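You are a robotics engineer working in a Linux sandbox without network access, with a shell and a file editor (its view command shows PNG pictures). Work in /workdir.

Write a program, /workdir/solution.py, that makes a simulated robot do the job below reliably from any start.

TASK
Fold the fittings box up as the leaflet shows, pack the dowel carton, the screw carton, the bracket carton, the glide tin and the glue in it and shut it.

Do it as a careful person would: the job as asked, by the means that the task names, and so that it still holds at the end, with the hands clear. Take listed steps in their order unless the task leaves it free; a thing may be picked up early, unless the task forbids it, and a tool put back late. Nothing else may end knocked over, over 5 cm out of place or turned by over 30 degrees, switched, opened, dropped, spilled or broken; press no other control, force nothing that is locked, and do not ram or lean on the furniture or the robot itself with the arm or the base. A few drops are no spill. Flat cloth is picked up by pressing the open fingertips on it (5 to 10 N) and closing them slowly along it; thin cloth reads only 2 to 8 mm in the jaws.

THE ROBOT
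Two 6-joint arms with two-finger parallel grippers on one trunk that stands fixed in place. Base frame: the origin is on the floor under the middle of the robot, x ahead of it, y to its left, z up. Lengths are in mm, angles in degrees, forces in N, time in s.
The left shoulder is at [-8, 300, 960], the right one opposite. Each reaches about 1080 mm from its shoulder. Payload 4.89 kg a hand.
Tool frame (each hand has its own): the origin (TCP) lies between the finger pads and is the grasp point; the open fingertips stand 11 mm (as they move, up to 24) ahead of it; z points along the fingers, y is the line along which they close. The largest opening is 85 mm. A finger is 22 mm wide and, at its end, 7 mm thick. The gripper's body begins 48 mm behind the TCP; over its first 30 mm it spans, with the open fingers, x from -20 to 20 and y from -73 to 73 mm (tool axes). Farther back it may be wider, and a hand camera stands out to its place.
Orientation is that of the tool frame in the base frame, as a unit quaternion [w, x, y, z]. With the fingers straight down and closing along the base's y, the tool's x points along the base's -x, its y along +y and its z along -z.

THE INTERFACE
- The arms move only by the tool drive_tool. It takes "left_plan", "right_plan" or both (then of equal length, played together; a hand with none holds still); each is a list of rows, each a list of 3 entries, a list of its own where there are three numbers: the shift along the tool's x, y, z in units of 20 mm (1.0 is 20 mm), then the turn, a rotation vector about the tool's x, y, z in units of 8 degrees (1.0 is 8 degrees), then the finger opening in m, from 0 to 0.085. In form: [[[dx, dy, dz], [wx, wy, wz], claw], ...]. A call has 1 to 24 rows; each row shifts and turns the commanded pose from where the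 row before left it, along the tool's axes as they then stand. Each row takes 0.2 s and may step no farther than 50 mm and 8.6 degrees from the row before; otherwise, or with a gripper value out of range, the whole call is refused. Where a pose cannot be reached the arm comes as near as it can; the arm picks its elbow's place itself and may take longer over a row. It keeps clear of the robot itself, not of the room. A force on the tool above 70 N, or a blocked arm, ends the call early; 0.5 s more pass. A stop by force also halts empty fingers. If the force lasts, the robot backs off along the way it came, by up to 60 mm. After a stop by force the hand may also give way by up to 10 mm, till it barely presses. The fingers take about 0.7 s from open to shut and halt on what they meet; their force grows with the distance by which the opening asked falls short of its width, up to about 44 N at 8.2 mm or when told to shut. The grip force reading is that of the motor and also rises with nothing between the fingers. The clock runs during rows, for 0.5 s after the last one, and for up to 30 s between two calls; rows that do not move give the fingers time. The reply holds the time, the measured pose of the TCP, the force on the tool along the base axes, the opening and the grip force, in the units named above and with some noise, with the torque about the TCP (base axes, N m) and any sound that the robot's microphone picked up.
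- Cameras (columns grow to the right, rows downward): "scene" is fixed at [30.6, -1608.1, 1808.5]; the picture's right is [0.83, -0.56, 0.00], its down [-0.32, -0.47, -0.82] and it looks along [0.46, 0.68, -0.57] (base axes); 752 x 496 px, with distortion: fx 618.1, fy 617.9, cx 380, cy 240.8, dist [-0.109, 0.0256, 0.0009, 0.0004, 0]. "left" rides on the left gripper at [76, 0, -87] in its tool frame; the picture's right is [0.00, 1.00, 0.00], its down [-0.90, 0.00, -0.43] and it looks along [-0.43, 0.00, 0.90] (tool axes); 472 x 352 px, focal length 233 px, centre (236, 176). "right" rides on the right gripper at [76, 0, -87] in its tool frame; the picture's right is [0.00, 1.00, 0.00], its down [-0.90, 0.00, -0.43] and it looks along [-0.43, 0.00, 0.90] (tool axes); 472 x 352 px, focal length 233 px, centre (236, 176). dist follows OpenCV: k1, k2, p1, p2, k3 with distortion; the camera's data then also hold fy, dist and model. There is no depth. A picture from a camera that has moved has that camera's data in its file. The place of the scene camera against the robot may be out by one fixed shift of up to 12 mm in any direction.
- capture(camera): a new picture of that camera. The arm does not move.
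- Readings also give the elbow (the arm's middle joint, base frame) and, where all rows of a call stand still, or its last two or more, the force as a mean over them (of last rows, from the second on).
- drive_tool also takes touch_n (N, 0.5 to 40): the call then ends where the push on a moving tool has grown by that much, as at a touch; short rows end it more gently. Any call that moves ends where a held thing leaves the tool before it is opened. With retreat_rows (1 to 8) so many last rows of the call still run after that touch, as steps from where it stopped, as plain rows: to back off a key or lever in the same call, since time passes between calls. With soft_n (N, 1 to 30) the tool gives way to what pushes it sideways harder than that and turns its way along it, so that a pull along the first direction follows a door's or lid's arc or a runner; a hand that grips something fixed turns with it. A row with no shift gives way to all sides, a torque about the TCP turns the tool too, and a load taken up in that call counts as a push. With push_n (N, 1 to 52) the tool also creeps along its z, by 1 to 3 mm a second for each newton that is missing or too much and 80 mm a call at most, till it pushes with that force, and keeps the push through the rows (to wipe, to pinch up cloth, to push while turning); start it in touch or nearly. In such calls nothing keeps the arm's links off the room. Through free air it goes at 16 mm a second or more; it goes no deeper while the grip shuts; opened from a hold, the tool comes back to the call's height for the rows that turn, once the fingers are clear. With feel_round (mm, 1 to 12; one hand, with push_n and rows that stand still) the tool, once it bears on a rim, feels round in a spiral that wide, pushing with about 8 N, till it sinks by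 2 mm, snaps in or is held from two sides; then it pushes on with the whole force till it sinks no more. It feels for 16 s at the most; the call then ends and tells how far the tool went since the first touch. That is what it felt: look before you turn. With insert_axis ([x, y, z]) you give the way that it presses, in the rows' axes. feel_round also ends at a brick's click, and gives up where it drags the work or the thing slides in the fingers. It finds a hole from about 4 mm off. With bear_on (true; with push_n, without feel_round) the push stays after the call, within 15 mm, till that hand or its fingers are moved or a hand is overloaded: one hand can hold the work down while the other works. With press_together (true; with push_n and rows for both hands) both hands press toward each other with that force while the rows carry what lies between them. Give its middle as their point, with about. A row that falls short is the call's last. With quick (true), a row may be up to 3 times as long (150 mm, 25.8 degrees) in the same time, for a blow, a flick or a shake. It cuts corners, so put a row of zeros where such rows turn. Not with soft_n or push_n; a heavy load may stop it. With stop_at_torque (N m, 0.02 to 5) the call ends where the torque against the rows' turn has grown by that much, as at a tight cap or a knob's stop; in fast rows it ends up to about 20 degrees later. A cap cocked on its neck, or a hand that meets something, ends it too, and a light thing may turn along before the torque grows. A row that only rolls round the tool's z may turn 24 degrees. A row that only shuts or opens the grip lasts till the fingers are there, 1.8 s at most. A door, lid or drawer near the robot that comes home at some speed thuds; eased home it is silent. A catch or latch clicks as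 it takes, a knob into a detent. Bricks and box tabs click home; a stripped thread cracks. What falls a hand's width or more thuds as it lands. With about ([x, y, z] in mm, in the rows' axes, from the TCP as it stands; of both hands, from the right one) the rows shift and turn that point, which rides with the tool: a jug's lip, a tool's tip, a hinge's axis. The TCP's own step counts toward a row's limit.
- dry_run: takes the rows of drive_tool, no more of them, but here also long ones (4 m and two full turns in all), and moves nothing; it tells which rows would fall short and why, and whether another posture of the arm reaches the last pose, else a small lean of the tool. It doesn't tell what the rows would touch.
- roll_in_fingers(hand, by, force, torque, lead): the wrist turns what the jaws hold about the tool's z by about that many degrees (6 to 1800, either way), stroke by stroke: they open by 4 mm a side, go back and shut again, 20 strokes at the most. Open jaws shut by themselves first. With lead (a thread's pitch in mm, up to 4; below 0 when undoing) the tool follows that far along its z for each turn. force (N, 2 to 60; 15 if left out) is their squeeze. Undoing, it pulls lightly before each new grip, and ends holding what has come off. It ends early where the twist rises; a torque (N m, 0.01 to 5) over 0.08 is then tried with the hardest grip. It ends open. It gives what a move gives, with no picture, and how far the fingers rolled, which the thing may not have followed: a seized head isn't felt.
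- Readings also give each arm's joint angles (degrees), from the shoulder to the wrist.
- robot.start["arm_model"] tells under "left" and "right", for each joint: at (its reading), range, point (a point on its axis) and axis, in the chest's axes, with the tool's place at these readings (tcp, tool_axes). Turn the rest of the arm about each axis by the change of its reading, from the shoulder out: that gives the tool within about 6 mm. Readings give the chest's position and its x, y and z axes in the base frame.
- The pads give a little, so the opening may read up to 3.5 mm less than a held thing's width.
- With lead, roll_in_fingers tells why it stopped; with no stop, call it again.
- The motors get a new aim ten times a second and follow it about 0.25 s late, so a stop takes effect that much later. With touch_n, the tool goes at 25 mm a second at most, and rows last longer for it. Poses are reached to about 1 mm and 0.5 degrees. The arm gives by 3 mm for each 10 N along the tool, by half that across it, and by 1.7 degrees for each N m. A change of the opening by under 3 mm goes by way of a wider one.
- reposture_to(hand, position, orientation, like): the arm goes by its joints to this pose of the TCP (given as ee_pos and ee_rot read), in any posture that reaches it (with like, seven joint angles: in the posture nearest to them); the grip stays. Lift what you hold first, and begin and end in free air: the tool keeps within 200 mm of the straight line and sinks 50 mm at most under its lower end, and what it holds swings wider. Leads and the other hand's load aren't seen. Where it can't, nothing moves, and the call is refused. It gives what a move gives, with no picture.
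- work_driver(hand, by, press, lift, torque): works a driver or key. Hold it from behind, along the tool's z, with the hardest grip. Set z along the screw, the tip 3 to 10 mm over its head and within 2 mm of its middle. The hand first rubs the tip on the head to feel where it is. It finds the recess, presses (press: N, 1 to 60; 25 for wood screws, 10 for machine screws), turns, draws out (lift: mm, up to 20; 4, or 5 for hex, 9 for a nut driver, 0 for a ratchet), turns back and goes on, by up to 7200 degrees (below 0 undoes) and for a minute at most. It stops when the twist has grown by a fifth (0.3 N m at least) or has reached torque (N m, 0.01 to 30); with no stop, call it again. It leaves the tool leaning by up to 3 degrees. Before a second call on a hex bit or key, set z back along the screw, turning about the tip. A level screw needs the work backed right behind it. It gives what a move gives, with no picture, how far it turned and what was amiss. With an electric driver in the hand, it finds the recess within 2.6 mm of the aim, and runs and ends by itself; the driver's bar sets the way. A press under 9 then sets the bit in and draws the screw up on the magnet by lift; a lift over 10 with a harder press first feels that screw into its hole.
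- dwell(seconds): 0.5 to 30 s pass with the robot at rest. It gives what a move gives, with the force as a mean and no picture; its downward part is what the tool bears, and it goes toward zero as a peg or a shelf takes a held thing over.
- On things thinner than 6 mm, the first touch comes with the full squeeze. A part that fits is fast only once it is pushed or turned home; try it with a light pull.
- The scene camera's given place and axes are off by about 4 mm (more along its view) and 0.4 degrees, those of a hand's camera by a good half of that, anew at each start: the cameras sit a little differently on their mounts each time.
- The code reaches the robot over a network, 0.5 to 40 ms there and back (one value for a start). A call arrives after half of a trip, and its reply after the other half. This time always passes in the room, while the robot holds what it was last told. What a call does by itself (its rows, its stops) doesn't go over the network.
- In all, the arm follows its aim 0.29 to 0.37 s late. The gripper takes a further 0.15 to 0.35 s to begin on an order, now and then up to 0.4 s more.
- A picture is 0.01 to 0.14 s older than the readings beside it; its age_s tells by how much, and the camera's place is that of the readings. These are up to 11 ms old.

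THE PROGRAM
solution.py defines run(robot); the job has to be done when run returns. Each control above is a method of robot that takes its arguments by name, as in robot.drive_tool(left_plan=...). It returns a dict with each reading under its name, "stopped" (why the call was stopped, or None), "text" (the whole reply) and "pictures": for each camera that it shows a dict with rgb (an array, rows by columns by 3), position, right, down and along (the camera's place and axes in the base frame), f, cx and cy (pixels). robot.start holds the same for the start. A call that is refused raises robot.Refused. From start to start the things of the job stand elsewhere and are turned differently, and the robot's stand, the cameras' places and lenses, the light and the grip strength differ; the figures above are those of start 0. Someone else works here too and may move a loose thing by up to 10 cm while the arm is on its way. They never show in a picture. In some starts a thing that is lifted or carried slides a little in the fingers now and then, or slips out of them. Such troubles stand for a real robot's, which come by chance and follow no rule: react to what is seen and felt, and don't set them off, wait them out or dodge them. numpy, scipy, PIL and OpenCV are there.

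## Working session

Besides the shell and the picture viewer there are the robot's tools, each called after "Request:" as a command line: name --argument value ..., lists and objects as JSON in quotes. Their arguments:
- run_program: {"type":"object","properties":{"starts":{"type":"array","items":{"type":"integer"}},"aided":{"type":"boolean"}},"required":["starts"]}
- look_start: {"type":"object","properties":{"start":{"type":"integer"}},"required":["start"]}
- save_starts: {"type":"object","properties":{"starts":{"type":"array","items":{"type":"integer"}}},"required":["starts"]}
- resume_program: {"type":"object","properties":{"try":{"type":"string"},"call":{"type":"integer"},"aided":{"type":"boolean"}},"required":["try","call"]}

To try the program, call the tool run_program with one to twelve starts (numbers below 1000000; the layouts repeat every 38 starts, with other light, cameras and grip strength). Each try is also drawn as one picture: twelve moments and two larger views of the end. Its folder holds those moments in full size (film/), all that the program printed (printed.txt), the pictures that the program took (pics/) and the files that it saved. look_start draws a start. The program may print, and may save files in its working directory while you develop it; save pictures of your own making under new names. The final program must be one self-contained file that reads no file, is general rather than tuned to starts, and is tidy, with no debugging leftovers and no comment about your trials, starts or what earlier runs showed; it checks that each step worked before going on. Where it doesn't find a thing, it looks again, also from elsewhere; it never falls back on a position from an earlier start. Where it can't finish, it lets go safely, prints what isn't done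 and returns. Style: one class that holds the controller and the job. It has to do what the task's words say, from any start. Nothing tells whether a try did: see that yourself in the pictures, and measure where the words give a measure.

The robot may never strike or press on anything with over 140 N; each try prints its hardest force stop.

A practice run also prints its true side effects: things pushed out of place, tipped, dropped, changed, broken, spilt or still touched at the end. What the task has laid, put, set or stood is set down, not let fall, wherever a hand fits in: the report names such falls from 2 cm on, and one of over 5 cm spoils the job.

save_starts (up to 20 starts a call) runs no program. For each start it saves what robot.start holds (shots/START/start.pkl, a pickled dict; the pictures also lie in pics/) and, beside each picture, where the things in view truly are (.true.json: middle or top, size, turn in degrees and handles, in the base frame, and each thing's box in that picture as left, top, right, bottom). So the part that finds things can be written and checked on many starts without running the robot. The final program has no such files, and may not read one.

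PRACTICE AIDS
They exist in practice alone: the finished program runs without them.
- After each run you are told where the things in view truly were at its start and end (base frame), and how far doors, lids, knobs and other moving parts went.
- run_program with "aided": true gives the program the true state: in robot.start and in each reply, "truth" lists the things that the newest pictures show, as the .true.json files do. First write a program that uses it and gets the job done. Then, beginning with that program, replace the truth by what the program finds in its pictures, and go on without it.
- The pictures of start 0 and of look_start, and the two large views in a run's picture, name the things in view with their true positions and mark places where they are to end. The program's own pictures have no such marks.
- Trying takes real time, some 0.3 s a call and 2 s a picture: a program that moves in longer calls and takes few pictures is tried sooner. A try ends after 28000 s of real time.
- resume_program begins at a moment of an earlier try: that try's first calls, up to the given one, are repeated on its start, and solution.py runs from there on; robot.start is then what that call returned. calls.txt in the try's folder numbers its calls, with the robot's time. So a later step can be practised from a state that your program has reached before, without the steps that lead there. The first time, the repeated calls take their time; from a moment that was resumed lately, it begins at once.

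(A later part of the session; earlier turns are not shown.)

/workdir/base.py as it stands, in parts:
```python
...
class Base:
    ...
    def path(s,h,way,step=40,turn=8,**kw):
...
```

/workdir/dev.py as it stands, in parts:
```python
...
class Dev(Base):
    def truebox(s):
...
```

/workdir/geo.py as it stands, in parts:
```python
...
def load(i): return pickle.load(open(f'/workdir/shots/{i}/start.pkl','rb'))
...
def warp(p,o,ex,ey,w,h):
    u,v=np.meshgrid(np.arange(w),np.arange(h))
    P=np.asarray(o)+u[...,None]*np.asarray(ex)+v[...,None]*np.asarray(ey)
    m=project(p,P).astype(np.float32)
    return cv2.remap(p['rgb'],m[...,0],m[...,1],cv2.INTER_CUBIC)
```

```bash
cd /workdir/runs; for r in 038 039 040 041 042; do echo "#### $r"; cat ${r}_start10/solution.py; echo "--- printed"; cat ${r}_start10/printed.txt | cut -c1-260; done
```

```text
#### 038
import sys,os
sys.path.insert(0,'/workdir')
from dev import *
def run(robot):
  try: go(robot)
  except SystemExit: pass
def go(robot):
    b=Close(robot); W=b.W; D=b.D; b.claw={'left':0,'right':0}; V=b.V; N=b.N
    b.r=robot.dwell(seconds=.5); b.cmd={h:b.pose(h) for h in H}
    b.snap('right'); b.snap('left'); b.snap('scene'); b.truebox(); h='right'
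    def Q(a,w=0,l=0,up=0,dx=0): return b.P(h,pt('lid',(97.2+dx,235,15+up),bw=a,lid=l),lean([0,1,0],a+l-48,[0,-1,0]),w)
    b.safe(h,[b.P(h,(60,200,130),lean([0,1,0],0,[0,-1,0]),50),Q(0,50,0,70,8),Q(0,50,0,0,8),Q(0,30)]+[Q(0)]*4); b.log('grip',h)
    b.safe(h,[Q(0,0,l) for l in range(0,61,5)]); b.snap('scene'); b.log('lid',h)
    b.safe(h,[Q(a,0,60-a*50/90) for a in range(0,91,6)]); b.snap('scene'); b.log('up',h)
    b.r=robot.dwell(seconds=4); b.snap(h)
    b.safe(h,[Q(a,0,22) for a in (80,70,60,50,45)]); b.snap('scene'); b.log('down',h)
    b.safe(h,[Q(45,44,22,0,8)]*3+[Q(45,44,22,60,8)]); b.snap(h); b.snap('scene'); b.log('off')
    b.safe(h,[b.P(h,(60,150,300),lean([0,1,0],0,[0,-1,0]),85),(np.array([700,-550,1050]),frame(-UP,[1,0,0]),85)]); b.snap(h); b.snap('scene'); b.log('off')
    h='left'; G=lean([0,1,0],0,[1,0,0]); b.rise(h,100)
    b.safe(h,[b.P(h,(0,-88,100),G,30),b.P(h,(0,-88,22),G,30)]); b.path(h,[b.P(h,(0,-88,22),G,0)]*4)
    b.O=np.array([762,-100,740.]); b.B=rot(UP,150)
    b.safe(h,[b.P(h,(0,-88,22),G,0)],step=10,turn=4); b.path(h,[b.P(h,(0,-88,22),G,30)]*3+[b.P(h,(0,-88,110),G,30)])
    b.snap('right'); b.snap('left'); b.snap('scene'); b.truebox(); b.log('turned')
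    b.safe('left',[(np.array([620,200,1000]),None,0)])
    h='right'
    for n,to,ax in [('glue',(32,-22),0),('glide tin',(-50,-22),90),('bracket carton',(59,50),90),('dowel carton',(0,42),90),('screw carton',(-59,46),90)]:
      for k in range(3):
        b.path(h,[(np.array([720,-720,960]),frame(-UP,[0,1,0]),85)]); b.snap(h); b.snap('scene'); T=b.T()
        it=T[n]; w=it['size'][1]; y=it['yaw'] if cos(it['yaw'])>0 else it['yaw']+180
        if k: print(it)
        if n=='glide tin': y=0
        R=frame(-UP,[-sin(y),cos(y),0]); g=np.r_[it['centre'][:2],750+tip(w)]
        b.safe(h,[(g+UP*50,R,w+24),(g,),(g,None,0)],step=48); wd=b.r['right_grip_width']
        t=min([b.yaw+ax+k for k in (-360,-180,0,180)],key=lambda t:abs((t-y+180)%360-180)+abs((t+180)%360-180)*.5)
        R2=frame(-UP,[-sin(t),cos(t),0]); g2=W(*to,13+tip(w))
        b.carry=True; b.path(h,[(g+UP*35,),(np.r_[800,-600,g[2]+25],R2),(W(-170,130,35+tip(w)),),(W(-170,60,75+tip(w)),),(g2+UP*62,),(g2+UP*6,)],step=48)
        b.carry=False
        if b.r['stopped']:
            b.log('slip',h); b.go(h,np.r_[b.cmd[h][0][:2],900]); continue
        b.fine(h,g2+UP*4); b.by(h,-UP*8,touch_n=3); b.log('set',h)
        b.path(h,[(b.cmd[h][0]+UP*.5,None,w+10)]*2+[(g2+UP*62,),(W(-190,50,140),),(np.r_[830,-500,930],)],step=48); break
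    b.snap('scene'); b.snap(h); b.truebox(); b.log('packed')
    b.safe(h,[b.P(h,(-110,400,200),lean([0,-1,0],30,[0,1,0]),85),(W(-100,400,180),V(35,0,-130)[1]),V(35,10,-130,135,-20)]); b.snap('scene'); b.log('under',h)
    b.safe('left',[N(20,175,70)])
    for a in (45,58,70):
        b.safe(h,[V(k,20,-130) for k in (a-7,a)]); b.snap('scene'); b.snap('left'); b.log(f'bw {a}',h)
    b.both([N(20,x,70) for x in (135,125,115,105,98,98)],[V(70,20,-x) for x in (130,125,115,105,98,98)]); b.log('wings')
    for a in (80,88):
        b.both([N(22,98,k) for k in (a-5,a)],[V(k,22,-98) for k in (a-5,a)]); b.log(f'bw {a}')
    for a in (30,40,50,60,70):
        b.both([N(k,98,88) for k in (a-5,a)],[V(88,k,-98) for k in (a-5,a)]); b.log(f'lid {a}')
    b.both([N(70,x) for x in (110,130)],[V(90,70,-x) for x in (105,110)]); b.log('wings free')
    b.path(h,[V(90,70,-110,n=-k) for k in (5,10,20,30)]); b.snap('scene'); b.snap('left'); b.log('lid free')
    b.r=robot.dwell(seconds=10); b.snap('scene'); b.snap('left'); b.log('dwelt')
--- printed
box [763. -65. 740.] 181.62 10
492s grip: R tip[ 97.5 236.3  15.7] F[-1.9 -1.2  0.7] e[0.4 1.5 0.7] | 763 -65 -178 t0 Rs=89 Ls=89 Lfe=90 Lbe=88 fw=90 wt=81 iw=98 flap=95 Rw=90
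496s lid: R tip[ 97.7 178.5  92.5] F[-0.1  4.1  2.3] e[0.6 1.6 3.4] | 763 -65 -178 t0 Ls=89 Lfe=90 Rbe=89 fw=90 wt=81 iw=98 lid=56 flap=95 Rw=90
500s up: R tip[ 98.   65.  143.2] F[ 4.6  2.4 -2.8] e[0.8 2.7 1.8] | 762 -65 -179 t0 Ls=89 Lfe=90 Lbe=89 fw=90 wt=81 iw=98 bw=86 lid=13 flap=95
506s down: R tip[ 98.3 151.6 129.6] F[-0.3  0.3 -0.6] e[1.2 0.7 1.6] | 763 -64 -179 t0 Rs=89 Ls=89 Lbe=88 fw=90 wt=81 iw=98 lid=21 flap=95 Rw=89
508s off: L tip[-30.7 -29.1   6.6] F[-0.3 -0.6 28.3] e[ 0.3 -0.3  0. ] R tip[106.2  95.6 153.3] F[-0.5 -0.2 -0.6] e[ 0.9 -0.2  1.6] | 762 -64 -179 t0 Rs=89 Ls=89 Lbe=88 fw=90 wt=81 iw=98 lid=24 flap=95 Rw=56
512s off: L tip[-30.7 -29.1   6.6] F[ 1.  -0.5 30. ] e[ 0.3 -0.3  0. ] R tip[ 75.9 483.7 300.8] F[-0.1 -0.2  1.1] e[-0.8  0.6  2.1] | 762 -64 -179 t0 Rs=89 Ls=89 Rbe=89 Lbe=88 fw=90 wt=81 iw=98 bw=40 lid=24
SHORT ["left joints allow a turn about the tool's z of: [100.0, -240.0]"]
box [ 761.8 -100.7  740. ] 149.99 10
524s turned: L tip[ -0.9 -89.4 109. ] F[-0.  -0.6  0. ] e[-1.  -0.7 -1. ] R tip[-172.8  419.5  299.7] F[0.5 0.4 0.5] e[-1.7 -0.5  1. ] | 762 -101 150 t0 Rs=89 Ls=89 Rbe=89 Lbe=88 fw=90 wt=82 iw=98 bw=39 lid=23
544s set: R tip[ 32.3 -21.7  15. ] F[-0.4  1.1  1.8] e[0. 0. 0.] | 744 -25 152 t0 Rs=89 Ls=89 Rbe=89 Lbe=88 fw=90 wt=82 iw=98 bw=39 lid=23
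564s set: R tip[-49.2 -20.5  13.4] F[-0.2  0.2  0.9] e[0. 0. 0.] | 744 -27 152 t0 Ls=89 Rbe=89 Lbe=88 fw=90 wt=82 iw=98 bw=38 lid=23 Lw=57
STOP stopped in row 5 (right hand): the force on the tool passed its limit at 70
581s slip: R tip[59.8 52.4 40.3] F[ 0.4 -0.7  0.2] e[0. 0. 0.] | 708 36 130 t0 Ls=89 Rbe=89 Lbe=88 wt=82 iw=98 bw=9 lid=20 flap=94 Lw=51
{'name': 'bracket carton', 'centre': [722.0, -145.0, 754.0], 'size': [50.0, 44.0, 28.0], 'yaw': 42.0, 'tilt': 0, 'foot_top_z': [740.0, 768.0]}
603s set: R tip[58.7 50.4 13.6] F[-0.6  0.   0. ] e[0. 0. 0.] | 711 45 132 t0 Ls=89 Rbe=89 Lbe=90 iw=98 bw=1 lid=14 flap=94 Rw=56 Lw=50
626s set: R tip[-0.6 41.6 21.3] F[-1.4 -0.6  4.1] e[0. 0. 0.] | 710 46 131 t0 Ls=89 Rbe=89 Lbe=88 fw=90 wt=82 iw=98 bw=1 lid=14 Lw=50
646s set: R tip[-58.5  46.   11.8] F[ 0.6  0.9 -0.3] e[0. 0. 0.] | 709 46 131 t0 Rs=89 Ls=89 Lbe=88 fw=90 wt=82 iw=98 bw=1 lid=14 Lw=50
box [708.9  46.5 740. ] 131.26 7
650s packed: L tip[173.4 -34.8 237. ] F[-0.3 -1.2  0.5] e[-0.8 -0.4  1.2] R tip[-490.8  269.   168.6] F[-0.4  0.   0.6] e[-0.2 -0.4 -0.3] | 709 46 131 t0 Rs=89 Rbe=89 Lbe=88 fw=90 wt=82 iw=98 bw=1 Rw=56
656s under: R tip[-91.  230.2 105.4] F[-0.5  0.2  0.4] e[-1.   0.3  1.2] | 709 46 131 t0 Rs=89 Ls=89 Rbe=89 Lbe=88 bw=1 lid=14 flap=94 Rw=56 Lw=50
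661s bw 45: R tip[-91.7 173.1 153.7] F[-0.4  0.2 -0.5] e[-1.6  1.   1.3] | 709 46 131 t0 Rs=89 Ls=89 Rbe=89 Lbe=88 bw=1 lid=14 flap=94 Rw=56 Lw=50
662s bw 58: R tip[-91.4 134.8 171.4] F[ 0.3  0.5 -0.3] e[-1.3  0.5  2. ] | 709 46 131 t0 Rs=89 Ls=89 Rbe=89 Lbe=88 bw=1 lid=14 flap=94 Rw=56 Lw=50
663s bw 70: R tip[-91.2  96.3 178.1] F[-0.3 -0.2 -0.3] e[-1.2 -0.6  0.8] | 709 46 131 t0 Rs=89 Ls=89 Rbe=89 Lbe=88 bw=1 lid=14 flap=94 Rw=56 Lw=50
666s wings: L tip[106.4  84.3 174.4] F[ 0.2 -0.1 -0.2] e[ 1.8 -0.3  1. ] R tip[-58.4  96.4 176.9] F[ 0.2  0.2 -0.8] e[-0.4 -0.5 -0.4] | 709 46 131 t0 Rs=89 Ls=89 Rbe=89 Lbe=88 bw=1 lid=14 flap=94 Rw=56 Lw=50
667s bw 80: L tip[107.5  50.8 169. ] F[0.8 0.1 0.1] e[3. 0. 1.] R tip[-58.8  60.1 177.1] F[-0.8  0.7  0.3] e[-0.8 -0.2  0.2] | 709 46 131 t0 Rs=89 Ls=89 Rbe=89 Lbe=88 wt=82 iw=98 bw=1 lid=14 Lw=50
668s bw 88: L tip[105.9  28.4 161.3] F[-0.5  0.  -1. ] e[1.3 0.4 0.6] R tip[-58.9  35.3 172.7] F[-0.4 -0.5  0.5] e[-0.8  0.1  0.1] | 709 46 131 t0 Rs=89 Ls=89 Rbe=89 Lbe=88 fw=90 wt=82 iw=98 bw=1 Lw=50
669s lid 30: L tip[105.7  14.2 151. ] F[-0.4  0.1 -0.3] e[1.1 0.8 0.5] R tip[-58.5  17.9 164.4] F[-0.4 -0.3 -0.2] e[-0.5 -0.4 -0.1] | 709 46 131 t0 Rs=89 Ls=89 Rbe=89 Lbe=88 fw=90 wt=82 iw=98 bw=1 Lw=50
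670s lid 40: L tip[105.6  -2.7 134.8] F[-0.2  0.1 -0.4] e[ 1.  -0.1 -0.3] R tip[-58.7  -0.7 149.7] F[ 0.9  0.1 -0.7] e[-0.7 -0.5 -0.1] | 709 46 131 t0 Rs=89 Ls=89 Rbe=89 Lbe=88 fw=90 wt=82 iw=98 bw=1 Lw=50
671s lid 50: L tip[104.6 -15.6 118.4] F[-0.1 -0.2  0.3] e[0.1 0.1 1.2] R tip[-58.4 -15.7 132.4] F[-1.   0.1 -0.7] e[-0.4  0.1  0.4] | 709 46 131 t0 Rs=89 Ls=89 Rbe=89 Lbe=88 fw=90 wt=82 iw=98 bw=1 Lw=50
672s lid 60: L tip[105.  -26.3  98.2] F[-0.2 -0.4 -0.5] e[ 0.4 -0.8  0.9] R tip[-57.9 -28.2 111.4] F[ 0.2  0.4 -0.7] e[ 0.2 -0.  -0.5] | 709 46 131 t0 Rs=89 Ls=89 Rbe=89 Lbe=88 fw=90 wt=82 iw=98 bw=1 Lw=50
673s lid 70: L tip[105.2 -32.4  77.3] F[-0.   0.3 -0.4] e[ 0.6 -0.8  1.3] R tip[-58.5 -36.2  90.6] F[ 0.1 -0.2  0.1] e[-0.5  0.6  0.7] | 709 46 131 t0 Rs=89 Ls=89 Rbe=89 Lbe=88 fw=90 wt=82 iw=98 bw=1 Lw=50
674s wings free: L tip[138.  -34.   72.6] F[ 0.3 -0.1  0. ] e[1.5 0.1 0.9] R tip[-70.8 -40.1  85.5] F[ 0.6 -0.8  0.6] e[-0.8 -0.3  0.2] | 709 46 131 t0 Rs=89 Ls=89 Rbe=89 Lbe=88 fw=90 wt=82 iw=98 bw=1 Lw=50
676s lid free: L tip[138.  -34.1  72.5] F[ 0.2 -0.6 -0.3] e[1.4 0.1 0.8] R tip[-71.  -29.3 114.2] F[ 0.6 -0.2 -0.8] e[-0.9  0.2  0.7] | 709 46 131 t0 Rs=89 Ls=89 Rbe=89 Lbe=88 fw=90 wt=82 iw=98 bw=1 Lw=50
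686s dwelt: L tip[138.  -34.1  72.5] F[-1.3 -0.2 -0.4] e[1.4 0.1 0.8] R tip[-71.  -29.5 114.3] F[ 0.4 -0.3 -1. ] e[-0.9  0.1  0.8] | 709 46 131 t0 Rs=89 Ls=89 Rbe=89 Lbe=88 fw=90 wt=82 iw=98 bw=1 Lw=50
#### 039
import sys,os
sys.path.insert(0,'/workdir')
from dev import *
def run(robot):
  try: go(robot)
  except SystemExit: pass
def go(robot):
    b=Close(robot); W=b.W; D=b.D; b.claw={'left':0,'right':85}; V=b.V; N=b.N
    b.r=robot.dwell(seconds=.5); b.cmd={h:b.pose(h) for h in H}
    b.snap('right'); b.snap('scene'); b.truebox()
    h='left'; G=lean([0,1,0],0,[1,0,0]); b.rise(h,100)
    b.safe(h,[b.P(h,(0,-88,100),G,30),b.P(h,(0,-88,22),G,30)]); b.path(h,[b.P(h,(0,-88,22),G,0)]*4)
    b.O=np.array([725,-70,740.]); b.B=rot(UP,90)
    b.safe(h,[b.P(h,(0,-88,22),G,0)],step=10,turn=5); b.path(h,[b.P(h,(0,-88,22),G,30)]*3+[b.P(h,(0,-88,110),G,30)])
    b.snap('right'); b.snap('left'); b.snap('scene'); b.truebox(); b.log('turned')
    b.safe('left',[(np.array([620,250,1000]),frame(-UP,[0,1,0]),0)])
    h='right'
    for n,to in [('bracket carton',(58,42)),('dowel carton',(47,-38)),('glide tin',(2,42)),('screw carton',(-57,42)),('glue',(-42,-38))]:
      for k in range(3):
        b.path(h,[(np.array([720,-720,960]),frame(-UP,[0,1,0]),85)]); b.snap(h); T=b.T()
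        it=T[n]; w=it['size'][1]; y=it['yaw'] if cos(it['yaw']-45)>0 else it['yaw']+180
        if k: print(it)
        if n=='glide tin': y=45
        R=frame(-UP,[-sin(y),cos(y),0]); g=np.r_[it['centre'][:2],750+tip(w)]
        b.safe(h,[(g+UP*50,R,w+24),(g,),(g,None,0)],step=48); wd=b.r['right_grip_width']
        t=b.yaw
        R2=frame(-UP,[-sin(t),cos(t),0]); g2=W(*to,13+tip(w))
        b.carry=True; b.path(h,[(g+UP*35,),(np.r_[770,-600,g[2]+20],R2),(W(-190,to[1],30+tip(w)),),(W(-160,to[1],72+tip(w)),),(g2+UP*59,),(g2+UP*6,)],step=48)
        b.carry=False
        if b.r['stopped']:
            b.log('slip',h); b.go(h,np.r_[b.cmd[h][0][:2],900]); continue
        b.by(h,-UP*10,touch_n=3); b.log('set',h)
        b.path(h,[(b.cmd[h][0]+UP*.5,None,w+10)]*2+[(g2+UP*62,),(W(-190,0,140),)],step=48); break
    b.snap('scene'); b.snap(h); b.truebox(); b.log('packed')
    b.safe(h,[(W(-230,200,200),V(35,0,-130)[1],85),(W(-230,290,150),),V(35,10,-130,125,-20)]); b.snap('scene'); b.log('under',h)
    b.safe('left',[N(88,25,190)])
    for a in (45,60,80):
        b.safe(h,[V(k,23,-130) for k in (a-7,a)]); b.snap('scene'); b.log(f'bw {a}',h)
    b.both([N(86,26,x) for x in (160,135,125,115,105,96,96)],[V(86,26,-x) for x in (130,130,125,115,105,96,96)]); b.log('wings')
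    for a in (40,55,70):
        b.both([N(87,k,96) for k in (a-10,a-5,a)],[V(87,k,-96) for k in (a-10,a-5,a)]); b.log(f'lid {a}')
    b.both([N(87,70,x) for x in (110,130)],[V(87,70,-x) for x in (105,110)]); b.log('wings free')
    b.path(h,[V(87,70,-110,n=-k) for k in (5,10,20,40)]); b.snap('scene'); b.snap('left'); b.log('lid free')
    b.r=robot.dwell(seconds=10); b.snap('scene'); b.snap('left'); b.log('dwelt')
--- printed
box [762.5 -64.3 740. ] 180.94 10
SHORT ["left joints allow a turn about the tool's z of: [100.0, -240.0]"]
box [724.4 -70.5 740. ] 89.71 10
527s turned: L tip[  0.4 -89.8 109.2] F[ 0.1 -0.4  0. ] e[-0.5 -1.3 -0.8] R tip[-479.8   20.2  299.7] F[-0.2 -0.8  1.1] e[ 0.2 -0.7 -0.5] | 724 -70 90 t0 Rs=89 Ls=89 Rbe=89 Lbe=88 fw=90 wt=82 iw=97 bw=39 lid=24
548s set: R tip[58.2 42.6 13.3] F[-0.1 -0.5  0.5] e[0. 0. 0.] | 724 -70 90 t0 Rs=89 Rbe=89 Lbe=88 fw=90 wt=82 iw=97 bw=39 lid=24 Rw=56
568s set: R tip[ 49.  -36.9  17.5] F[ 0.  -0.2  0.7] e[0. 0. 0.] | 724 -70 90 t0 Rs=89 Ls=89 Rbe=89 Lbe=88 fw=90 wt=82 iw=97 bw=39 Rw=56
584s set: R tip[-1.5 43.8 15.4] F[-0.5 -0.1  0.3] e[0. 0. 0.] | 724 -70 90 t0 Rs=89 Ls=89 Rbe=89 Lbe=88 fw=90 wt=82 iw=97 bw=39 lid=24
SHORT ["right joints allow a turn about the tool's z of: [180.0, -160.0]"]
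STOP stopped in row 22 (right hand): the held thing left the tool; the commanded
599s slip: R tip[-401.3  -21.4   24.8] F[-1.4 -0.6 -2.7] e[0. 0. 0.] | 724 -70 90 t0 Rs=89 Ls=89 Rbe=89 Lbe=88 lid=24 flap=95 Rw=56 Lw=57
{'name': 'screw carton', 'centre': [774.0, -637.0, 752.0], 'size': [58.0, 40.0, 24.0], 'yaw': 79.0, 'tilt': 0, 'foot_top_z': [740.0, 764.0]}
STOP stopped in row 12 (right hand): the held thing left the tool; the commanded
611s slip: R tip[-251.5   26.2   30.7] F[-1.3 -0.4 -1.1] e[0. 0. 0.] | 724 -70 90 t0 Ls=89 Lbe=88 fw=90 wt=82 iw=97 bw=39 lid=24 Rw=56 Lw=57
{'name': 'screw carton', 'centre': [712.0, -358.0, 752.0], 'size': [58.0, 40.0, 24.0], 'yaw': 85.0, 'tilt': 0, 'foot_top_z': [740.0, 764.0]}
626s set: R tip[-56.   40.9  14.2] F[-0.2 -0.6  0.9] e[0. 0. 0.] | 724 -70 90 t0 Ls=89 Rbe=89 Lbe=88 fw=90 wt=82 iw=97 bw=39 lid=24 Lw=57
STOP stopped in row 10 (right hand): the held thing left the tool; the commanded
638s slip: R tip[-679.7  -39.8   36.7] F[-0.9 -0.6 -1. ] e[0. 0. 0.] | 724 -70 90 t0 Rs=89 Rbe=89 fw=90 wt=82 iw=97 bw=39 lid=24 flap=95 Rw=56
{'name': 'glue', 'centre': [753.0, -817.0, 750.0], 'size': [80.0, 34.0, 20.0], 'yaw': -10.0, 'tilt': 0, 'foot_top_z': [740.0, 760.0]}
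651s set: R tip[-43.8 -38.   15. ] F[-0.3  0.3  1.2] e[0. 0. 0.] | 724 -70 90 t0 Rs=89 Ls=89 Rbe=89 Lbe=88 fw=90 wt=82 iw=97 bw=39 Lw=57
box [724.5 -70.4 740. ] 89.65 10
654s packed: L tip[316.9 105.4 237.7] F[ 0.2  0.  -0.2] e[-2.9 -1.   1.9] R tip[-189.4   -0.8  115.9] F[0.8 0.2 0. ] e[ 0.8 -0.6 -2. ] | 724 -70 90 t0 Ls=89 Lbe=88 fw=90 wt=82 iw=97 bw=39 lid=24 Rw=56 Lw=57
SHORT ["right hand out of reach, approached as far as the arm can: row 14 (row 14: the arm would meet the robot's body; short by 7.0 mm and 0.0 degrees)", "right joints allow a turn about the tool's z of: [180.0, -160.0]"]
657s ABORT: L tip[317.3 105.4 237.7] F[-0.1 -0.3 -0.3] e[-2.5 -1.   1.9] R tip[-225.   211.8  184.8] F[ 0.2  0.3 -0.4] e[-134.9  -11.3   87.5] | 724 -70 90 t0 Rs=89 Ls=89 Rbe=89 Lbe=88 bw=39 lid=24 flap=95 Rw=56 Lw=57
e_pos: [502.0, -297.8, 929.2]
right_ee_rot: [0.528, -0.09, 0.832, 0.146]
right_wrist_force: [-0.3, 0.2, -0.4]
right_torque: [-0.03, 0.0, 0.0]
right_grip_width: 85.4
right_grasp_force: 0.1
right_joint angles: [-24.3, 30.2, 0.0, 159.9, 248.0, 48.8, -13.2]
right_elbow: [258.9, -503.8, 1324.8]
right hand out of reach, approached as far as the arm can: row 14 (row 14: the arm would meet the robot's body; short by 7.0 mm and 0.0 degrees)
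right joints allow a turn about the tool's z of: [180.0, -160.0]
chest position: [-0.1, -0.1, 960.0]
chest axes: [[1.0, 0.0, 0.0], [0.0, 1.0, 0.0], [0.0, 0.0, 1.0]]
#### 040
import sys,os
sys.path.insert(0,'/workdir')
from dev import *
def run(robot):
  try: go(robot)
  except SystemExit: pass
def go(robot):
    b=Close(robot); W=b.W; D=b.D; b.claw={'left':0,'right':85}; V=b.V; N=b.N
    b.r=robot.dwell(seconds=.5); b.cmd={h:b.pose(h) for h in H}
    b.snap('right'); b.snap('scene'); b.truebox(); h='right'
    b.safe(h,[(W(-220,150,230),V(35,0,-130)[1],85),(W(-200,255,215),),V(37,20,-130,155,-22)]); b.snap('scene'); b.log('under',h)
    b.safe('left',[N(88,25,190)])
    for a,s in ((45,155),(60,148),(80,138)):
        b.safe(h,[V(k,23,-130,s) for k in (a-7,a)]); b.snap('scene'); b.log(f'bw {a}',h)
    b.both([N(86,26,x) for x in (160,135,125,115,105,96,96)],[V(86,26,-x) for x in (130,130,125,115,105,96,96)]); b.log('wings')
    for a in (40,55,70):
        b.both([N(87,k,96) for k in (a-10,a-5,a)],[V(87,k,-96) for k in (a-10,a-5,a)]); b.log(f'lid {a}')
    b.both([N(87,70,x) for x in (110,130)],[V(87,70,-x) for x in (105,110)]); b.log('wings free')
    b.path(h,[V(87,70,-110,n=-k) for k in (5,10,20,40)]); b.snap('scene'); b.snap('left'); b.log('lid free')
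    b.r=robot.dwell(seconds=10); b.snap('scene'); b.snap('left'); b.log('dwelt')
--- printed
box [724.4 -70.4 740. ] 89.63 8
661s under: R tip[-88.4 226.4 137.3] F[-0.4 -0.4  0.5] e[ 1.8  0.1 -0.4] | 724 -70 90 t0 Rs=89 Ls=89 Rbe=89 Lbe=88 bw=39 lid=24 flap=95 Rw=56 Lw=57
665s bw 45: R tip[-88.9 175.6 170.7] F[ 0.1  0.6 -0.3] e[ 1.2 -1.4  1.8] | 724 -70 90 t0 Rs=89 Ls=89 Rbe=89 Lbe=88 bw=47 lid=25 flap=95 Rw=56 Lw=57
666s bw 60: R tip[-89.6 125.6 182.5] F[ 1.1 -0.2  0.2] e[ 0.5 -1.1  2.1] | 725 -70 90 t0 Rs=89 Ls=89 Rbe=89 wt=82 bw=57 lid=30 flap=95 Rw=56 Lw=57
667s bw 80: R tip[-89.9  60.7 175.2] F[0.9 0.7 1.2] e[ 0.2 -0.6  0.6] | 726 -71 90 t0 Rs=89 Ls=89 Rbe=89 fw=90 wt=82 iw=97 bw=71 lid=37 flap=95 Rw=56 Lw=57
669s wings: L tip[105.3  18.9 160.5] F[ 6.4 -0.4 -0.4] e[ 2.3 -1.  -0.7] R tip[-57.5  35.9 167.7] F[-5.3  0.3  0.9] e[-1.3 -0.7  1.5] | 730 -70 90 t0 Rs=89 Ls=89 fw=90 wt=82 iw=97 lid=40 flap=95 Rw=92
670s lid 40: L tip[105.1  -7.4 139.1] F[ 5.5 -0.3  2.2] e[ 2.2 -0.5  1.1] R tip[-57.1   3.5 150.8] F[-5.6  1.1 -0.2] e[-0.9 -1.3  1.7] | 733 -70 93 t0 Rs=89 Ls=89 fw=90 wt=82 iw=97 bw=78 lid=50 flap=95 Rw=94
671s lid 55: L tip[105.  -26.2 108.9] F[ 4.1 -1.1 -1.4] e[ 2.1 -0.3 -0.1] R tip[-57.  -20.4 126.2] F[-5.   0.9  3. ] e[-0.8 -0.1  1.8] | 730 -71 94 t0 Rs=89 Ls=89 fw=90 wt=82 iw=97 bw=83 lid=60 flap=95 Rw=94
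673s lid 70: L tip[104.4 -35.4  75.5] F[ 4.7 -0.7 -1. ] e[ 1.5  1.3 -0.5] R tip[-57.5 -36.2  96.3] F[-4.1  1.1  1.9] e[-1.4 -1.   4. ] | 727 -72 95 t1 Rs=89 Ls=89 fw=90 wt=82 iw=97 bw=85 lid=73 flap=95 Rw=94
674s wings free: L tip[136.8 -35.6  75.9] F[ 0.5  0.  -0.1] e[ 0.   1.1 -0.2] R tip[-68.8 -36.4  94.6] F[-0.3  0.2 -0.5] e[ 1.3 -1.1  2.3] | 728 -73 94 t0 Rs=89 Ls=89 fw=90 wt=82 iw=97 bw=85 lid=73 flap=95 Rw=87
675s lid free: L tip[136.9 -35.9  75.8] F[ 0.2 -0.6  0.5] e[ 0.1  0.8 -0.2] R tip[-69.4 -20.9 130.7] F[-0.9 -0.4 -0.7] e[ 0.7 -1.3  1.6] | 728 -73 94 t0 Rs=89 Ls=89 fw=90 wt=82 iw=97 bw=85 lid=73 flap=95 Rw=87
686s dwelt: L tip[136.9 -35.9  75.8] F[-0.4  0.2 -0.7] e[ 0.1  0.9 -0.2] R tip[-69.3 -21.  130.8] F[ 0.3 -0.4 -0.4] e[ 0.8 -1.4  1.7] | 728 -73 94 t0 Rs=89 Ls=89 fw=90 wt=82 iw=97 bw=85 lid=73 flap=95 Rw=87
#### 041
import sys,os
sys.path.insert(0,'/workdir')
from dev import *
def run(robot):
  try: go(robot)
  except SystemExit: pass
def go(robot):
    b=Close(robot); W=b.W; D=b.D; b.claw={'left':0,'right':85}; V=b.V; N=b.N
    b.r=robot.dwell(seconds=.5); b.cmd={h:b.pose(h) for h in H}
    b.snap('right'); b.snap('scene'); b.truebox(); h='right'
    b.safe('left',[(W(230,0,200),)])
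    R=lean([0,-1,0],10,[0,1,0])
    def Q(l,bw=85,n=0): return b.P(h,pt('lid',(0,141.5+130,-2+n),bw=bw,lid=l),R,0)
    b.safe(h,[Q(73,85,-40),Q(73,85,-5)]); b.log('over',h)
    for l,bw in ((75,85),(78,84),(81,84),(84,84),(88,85),(92,86),(94,87),(95,87)):
        b.path(h,[Q(l,bw)]*2,touch_n=8); b.snap('left'); b.log(f'{l}',h)
    b.r=robot.dwell(seconds=8)
    b.by(h,UP*60); b.snap('scene'); b.snap('left'); b.log('free',h)
    b.r=robot.dwell(seconds=30); b.snap('scene'); b.snap('left'); b.snap(h); b.log('dwelt')
--- printed
box [727.8 -73.  740. ] 94.23 11
680s over: R tip[ -1.8 -19.2 106.2] F[-0.4 -0.6 -0.1] e[-1.6  2.2 -1.6] | 728 -73 94 t0 Rs=89 Ls=89 fw=90 wt=82 iw=97 bw=85 lid=73 flap=95 Rw=87 Lw=87
681s 75: R tip[ -1.3 -22.5  98.3] F[-1.9  0.4  2. ] e[-1.2  2.6 -0.8] | 728 -73 94 t0 Rs=89 Ls=89 fw=90 wt=82 iw=97 bw=86 lid=74 flap=95 Rw=87 Lw=87
682s 78: R tip[ -1.  -23.6  94.8] F[-0.6 -0.4  1.7] e[-0.9  2.2  0. ] | 728 -73 94 t0 Rs=89 Ls=89 fw=90 wt=82 iw=97 bw=87 lid=74 flap=95 Rw=87 Lw=87
683s 81: R tip[ -0.3 -26.3  88.5] F[-0.7 -0.9  1.9] e[-0.2  1.6  0.2] | 728 -73 94 t0 Rs=89 Ls=89 fw=90 wt=82 iw=97 bw=88 lid=76 flap=95 Rw=87 Lw=87
684s 84: R tip[ -0.9 -28.4  81.4] F[ 0.2 -0.1  0.5] e[-0.7  1.3 -0.2] | 728 -73 94 t0 Rs=89 Ls=89 fw=90 wt=82 iw=97 bw=89 lid=77 flap=95 Rw=87 Lw=87
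685s 88: R tip[ -1.1 -30.9  71.6] F[ 0.3 -0.9  2.6] e[-0.9  1.8  1. ] | 728 -73 94 t0 Rs=89 Ls=89 fw=90 wt=82 iw=97 bw=90 lid=81 flap=96 Rw=87 Lw=87
686s 92: R tip[ -1.2 -32.6  59.8] F[-0.4  1.   0.8] e[-1.   2.2  0.4] | 728 -73 94 t0 Rs=89 Ls=89 fw=90 wt=82 iw=97 bw=90 lid=87 flap=95 Rw=88 Lw=88
688s 94: R tip[ -0.7 -34.2  54.4] F[-0.9 -0.   3.4] e[-0.6  1.6  1.8] | 728 -73 94 t0 Rs=89 Ls=89 fw=90 wt=82 iw=97 bw=90 lid=89 flap=95 Rw=88 Lw=88
688s 95: R tip[ -0.5 -34.8  51.9] F[-0.7  1.8  3.8] e[-0.4  1.   1.6] | 728 -73 94 t0 Rs=89 Ls=89 fw=90 wt=82 iw=97 bw=90 lid=91 flap=94 Rw=88 Lw=88
698s free: R tip[ -0.5 -34.8 110.5] F[ 0.1 -0.6 -0.2] e[-0.4  1.1  0.1] |None Rs=89 Ls=89 fw=90 wt=82 iw=97 bw=90 lid=91 flap=94 Rw=88 Lw=88
729s dwelt: L tip[218.9  -8.9 178.5] F[0.6 0.7 0. ] e[-0.2 -1.1 -1.3] R tip[ -0.4 -34.4 110.6] F[1.1 1.1 0.2] e[-0.3  1.4  0.3] |None Rs=89 Ls=89 fw=90 wt=82 iw=97 bw=90 lid=91 flap=94 Rw=88 Lw=88
#### 042
import sys,os,pickle
sys.path.insert(0,'/workdir')
from dev import *
def run(robot):
  try: (go if robot.start['time']>1 else collect)(robot)
  except SystemExit: pass
def go(robot):
    b=Close(robot); W=b.W; D=b.D; b.claw={'left':0,'right':85}; V=b.V; N=b.N
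    b.r=robot.dwell(seconds=.5); b.cmd={h:b.pose(h) for h in H}
    b.snap('right'); b.truebox(); h='right'
    b.safe('left',[(W(230,0,200),)])
    R=lean([0,-1,0],10,[0,1,0])
    b.safe(h,[b.P(h,(0,-45,150),R),b.P(h,(0,-45,118),R)]); b.log('over',h)
    for y,z in ((-42,108),(-37,100),(-32,92),(-27,84),(-22,76),(-18,68),(-28,60),(-38,53),(-42,50)):
        b.path(h,[b.P(h,(0,y,z),R)]*2,touch_n=8); b.snap('left'); b.log(f'{z}',h)
    b.r=robot.dwell(seconds=2)
    b.by(h,UP*60);  b.snap('left'); b.log('free',h)
def collect(robot):
    b=Close(robot); T=b.T(); out=[]
    def snap(h,tag):
        p=b.snap(h); out.append(dict(tag=tag,h=h,pic=p,truth=b.r['truth'],pose=b.pose(h)))
    b.path('left',[(np.array([560,250,1050.]),None,85)],step=48)
    h='right'
    for x,y,az in ((690,-850,-15),(700,-500,0),(700,-150,10)):
        d=np.array([cos(az),sin(az),0]); b.path(h,[(np.array([x,y,1100.]),lean(d,10,-d),85)],step=48); snap(h,'survey'); T.update(b.T())
    for n in ITEMS:
        p=np.array(T[n]['centre']); u=p[:2]-BASE[h]; r=np.linalg.norm(u); u=np.r_[u/r,0]; t=np.clip((r-850)/4,0,40)
        y=T[n]['yaw']; a=np.array([cos(y),sin(y),0]); a*=np.sign(a@u)
        R=lean(u,t,-a if t<5 else -u); b.path(h,[(p-R[:,2]*110,R)],step=48); snap(h,n)
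    O=np.array(T['fittings box']['centre'])
    for az in (0,90,-90):
        d=np.array([cos(az),sin(az),0]); b.path(h,[(np.r_[min(O[0],800)-40*(az==0),O[1]-40,930],lean(d,0,-d),0)],step=48); snap(h,'blank')
    pickle.dump(dict(shots=out,truth=T),open('data.pkl','wb'))
--- printed
box [727.8 -73.  740. ] 94.23 11
680s over: R tip[ -1.2 -43.3 116.4] F[-0.4  0.1  0.9] e[-1.   1.6 -1.5] | 728 -73 94 t0 Rs=89 Ls=89 fw=90 wt=82 iw=97 bw=85 lid=73 flap=95 Rw=87 Lw=87
682s 108: R tip[ -1.  -40.1 106.6] F[-0.6  0.8  1.3] e[-0.9  1.9 -1.3] | 728 -73 94 t0 Rs=89 Ls=89 fw=90 wt=82 iw=97 bw=86 lid=73 flap=95 Rw=87 Lw=87
683s 100: R tip[ -1.  -34.6  99.3] F[-0.1  0.3  0.8] e[-0.9  2.3 -0.6] | 728 -73 94 t0 Rs=89 Ls=89 fw=90 wt=82 iw=97 bw=86 lid=75 flap=95 Rw=87 Lw=87
684s 92: R tip[ -0.2 -30.1  91.7] F[0.7 0.6 0.6] e[-0.   1.9 -0.2] | 728 -73 94 t0 Rs=89 Ls=89 fw=90 wt=82 iw=97 bw=87 lid=76 flap=95 Rw=87 Lw=87
686s 84: R tip[ -0.4 -25.5  83.7] F[ 0.4 -0.8  1.5] e[-0.2  1.5 -0.2] | 728 -73 94 t0 Rs=89 Ls=89 fw=90 wt=82 iw=97 bw=88 lid=78 flap=95 Rw=87 Lw=87
687s 76: R tip[ -1.2 -21.3  76.8] F[ 1.1 -0.8  1.6] e[-1.   0.7  0.9] | 728 -73 94 t0 Rs=89 Ls=89 fw=90 wt=82 iw=97 bw=88 lid=80 flap=95 Rw=87 Lw=87
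688s 68: R tip[ -1.  -16.5  68.1] F[ 0.8 -1.7  2.1] e[-0.8  1.5  0.2] | 728 -73 94 t0 Rs=89 Ls=89 fw=90 wt=82 iw=97 bw=89 lid=83 flap=95 Rw=87 Lw=87
689s 60: R tip[ -0.4 -27.3  60.5] F[-0.1  1.   2.4] e[-0.2  0.6  0.6] | 734 -72 94 t0 Rs=89 Ls=89 fw=90 wt=82 iw=97 bw=90 lid=86 flap=95 Rw=88 Lw=88
690s 53: R tip[  0.1 -37.8  54. ] F[-0.2  1.4  4.4] e[0.3 0.1 1.1] | 741 -72 95 t0 Rs=89 Ls=89 fw=90 wt=82 iw=97 bw=90 lid=90 flap=94 Rw=88 Lw=88
692s 50: R tip[ -0.  -42.2  51.4] F[0.2 1.1 3.3] e[ 0.2 -0.3  1.5] | 743 -72 95 t0 Rs=89 Ls=89 fw=90 wt=82 iw=97 bw=90 lid=91 flap=94 Rw=88 Lw=88
695s free: R tip[  0.7 -42.6 108.8] F[-0.  -0.2 -0.1] e[ 0.8 -0.7 -1.1] | 743 -72 95 t0 Rs=89 Ls=89 Rbe=91 fw=90 wt=82 iw=97 bw=90 lid=91 flap=94 Rw=88 Lw=88
```

```bash
cd /workdir; cat > /tmp/s.py <<'E'
import pickle,cv2,numpy as np
for k,out in ((2,'a'),(25,'b')):
    d=pickle.load(open(f'/workdir/runs/043_start{k}/data.pkl','rb'))
    im=[s['pic']['rgb'][:,:,::-1] for s in d['shots']]; im+=[im[0]*0]
    cv2.imwrite(f'/workdir/v/{out}.png',np.vstack([np.hstack(im[i:i+4]) for i in range(0,12,4)]))
    print(k,[ (n,t.get('centre'),t.get('yaw'),t.get('size')) for n,t in d['truth'].items() if 'box ' not in n])
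E
python3 /tmp/s.py
```

```text
2 [('fittings box', [830.0, -399.0, 741.0], 148.0, [203.0, 183.0, 3.0]), ('dowel carton', [720.0, -210.0, 753.0], 131.0, [66.0, 44.0, 26.0]), ('screw carton', [819.0, -130.0, 752.0], -99.0, [58.0, 40.0, 24.0]), ('bracket carton', [974.0, -163.0, 754.0], 157.0, [50.0, 44.0, 28.0]), ('glide tin', [748.0, -54.0, 751.0], -90.0, [43.0, 43.0, 22.0]), ('glue', [1009.0, -27.0, 750.0], 149.0, [80.0, 34.0, 20.0])]
25 [('fittings box', [851.0, -481.0, 741.0], 163.0, [203.0, 183.0, 3.0]), ('dowel carton', [723.0, -254.0, 753.0], -68.0, [66.0, 44.0, 26.0]), ('screw carton', [897.0, -232.0, 752.0], -1.0, [58.0, 40.0, 24.0]), ('bracket carton', [731.0, -34.0, 754.0], -27.0, [50.0, 44.0, 28.0]), ('glide tin', [981.0, -203.0, 751.0], 63.0, [43.0, 43.0, 22.0]), ('glue', [936.0, -102.0, 750.0], 66.0, [80.0, 34.0, 20.0])]
```

View /workdir/v/a.png

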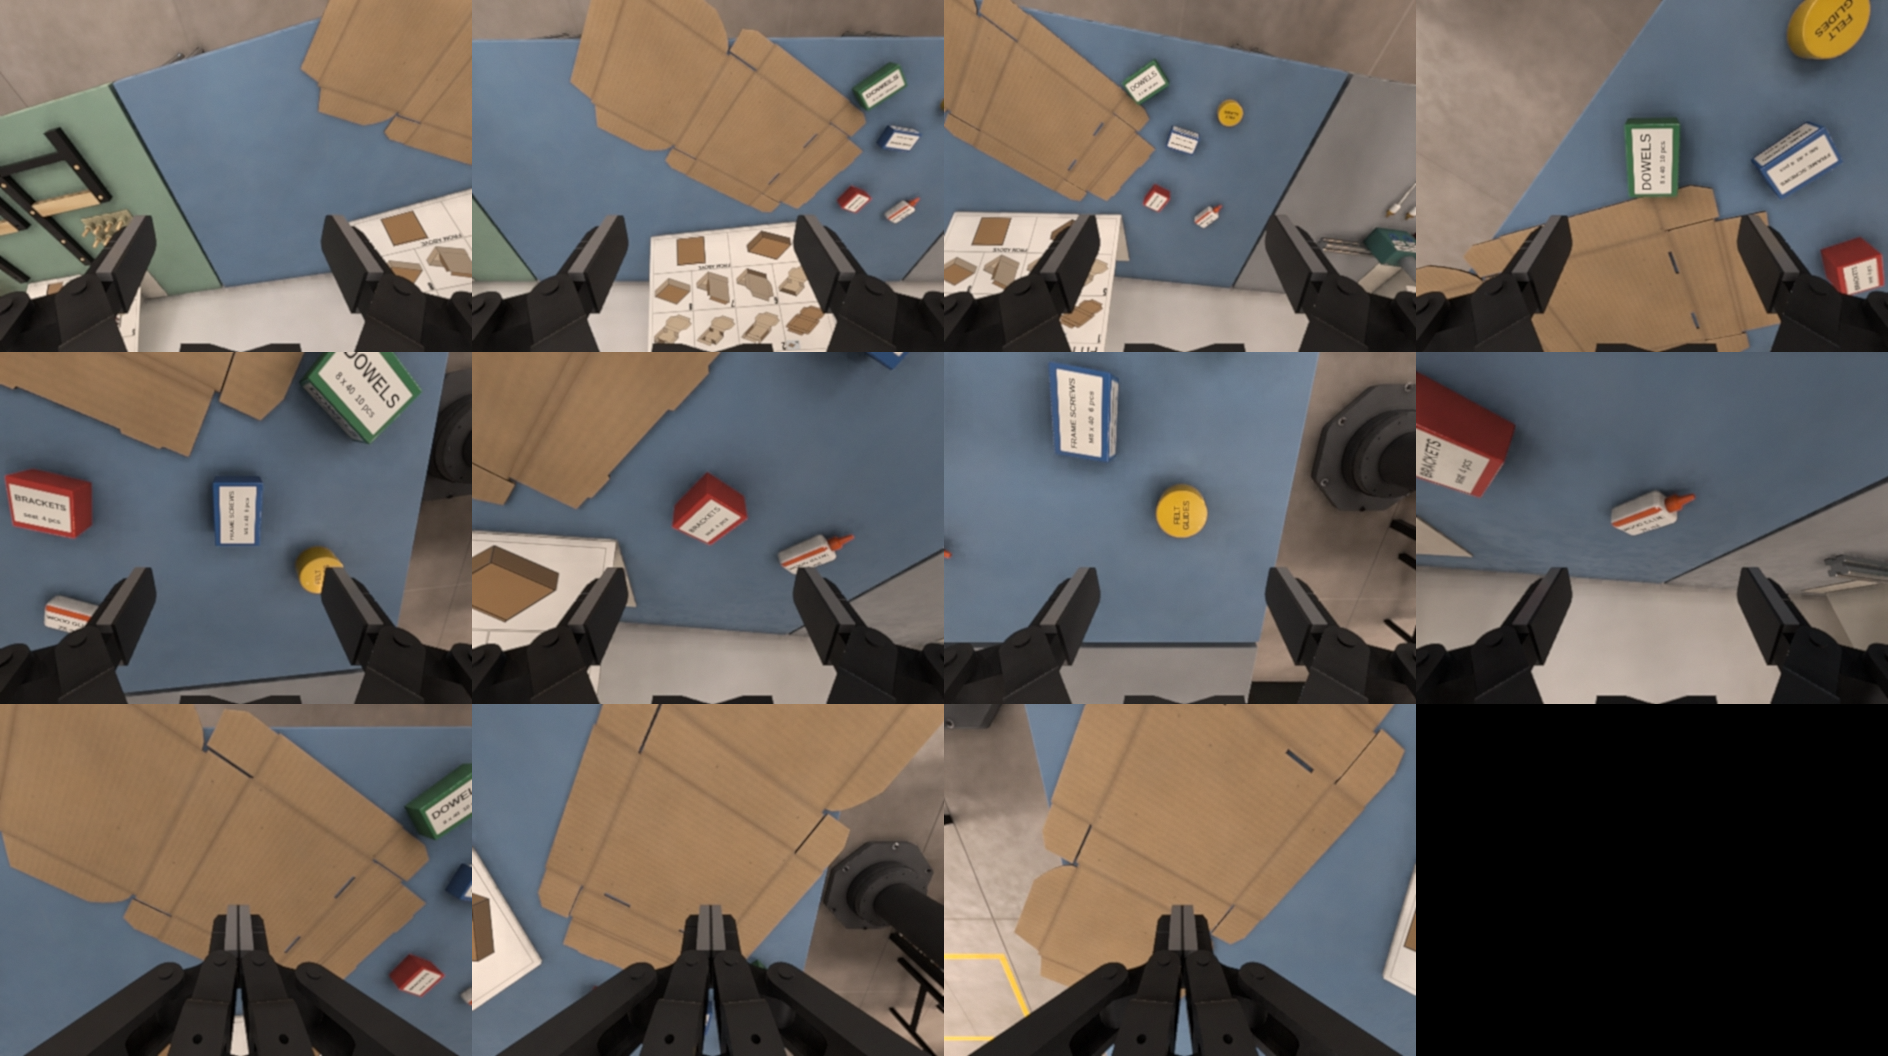

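View /workdir/v/b.png

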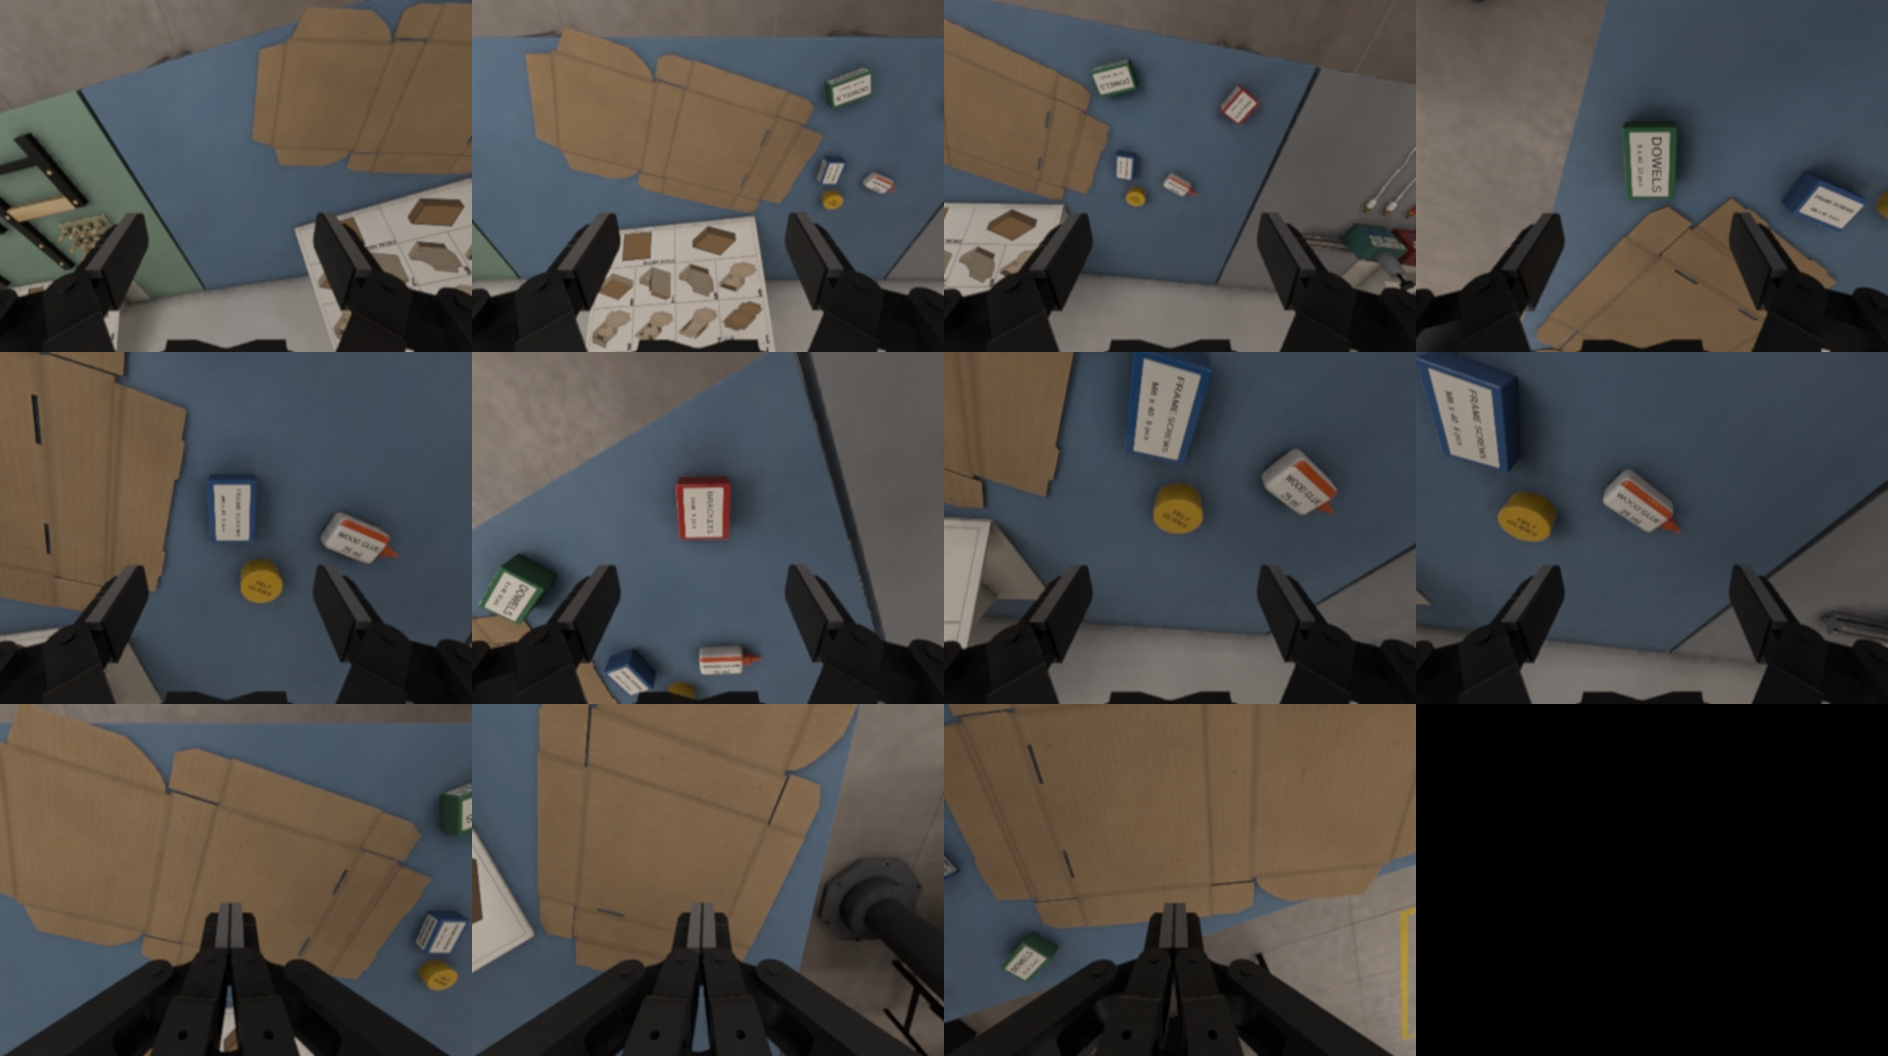

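View /workdir/start0/pics/000_scene.png

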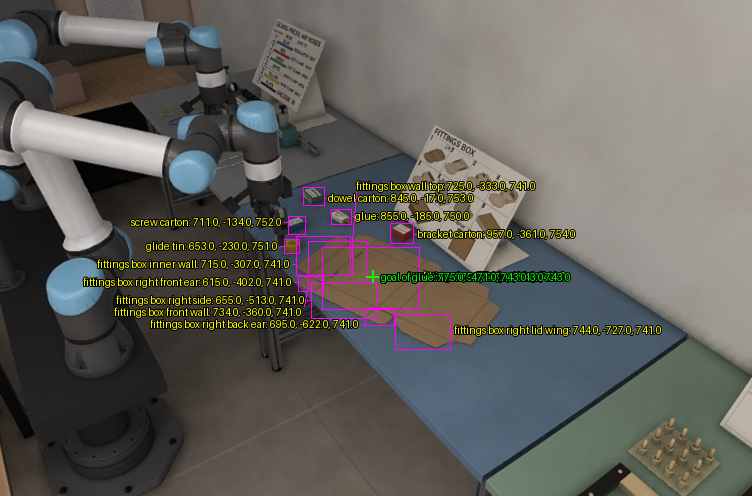

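```bash
cd /workdir; cat > /tmp/r.py <<'E'
import sys; sys.path.insert(0,'/workdir')
from geo import *; from dev import *
class B(Dev):
    def __init__(s,T): s.TT=T; s.flat=True
    def T(s): return s.TT
out=[]
for k,i in ((25,8),(7,8)):
    d=pickle.load(open(f'/workdir/runs/043_start{k}/data.pkl','rb')); b=B(d['truth']); b.truebox()
    p=d['shots'][i]['pic']; S=3
    im=warp(p,b.W(-165,-215,3),b.D(0,1/S,0),b.D(1/S,0,0),590*S,330*S)[:,:,::-1].copy()
    im=np.clip(im*1.5,0,255).astype(np.uint8)
    for y in range(-200,380,50): cv2.line(im,((y+215)*S,0),((y+215)*S,12),(0,0,255)); cv2.putText(im,str(y),((y+215)*S,25),0,.5,(0,0,255))
    for x in range(-150,160,50): cv2.line(im,(0,(x+165)*S),(12,(x+165)*S),(0,0,255)); cv2.putText(im,str(x),(14,(x+165)*S),0,.5,(0,0,255))
    out.append(im)
cv2.imwrite('/workdir/v/a.png',out[0]); cv2.imwrite('/workdir/v/b.png',out[1])
E
python3 /tmp/r.py
```

```text
box [ 851.  -481.3  740. ] 163.03 12
box [ 780.3 -491.6  740. ] 136.77 12
```

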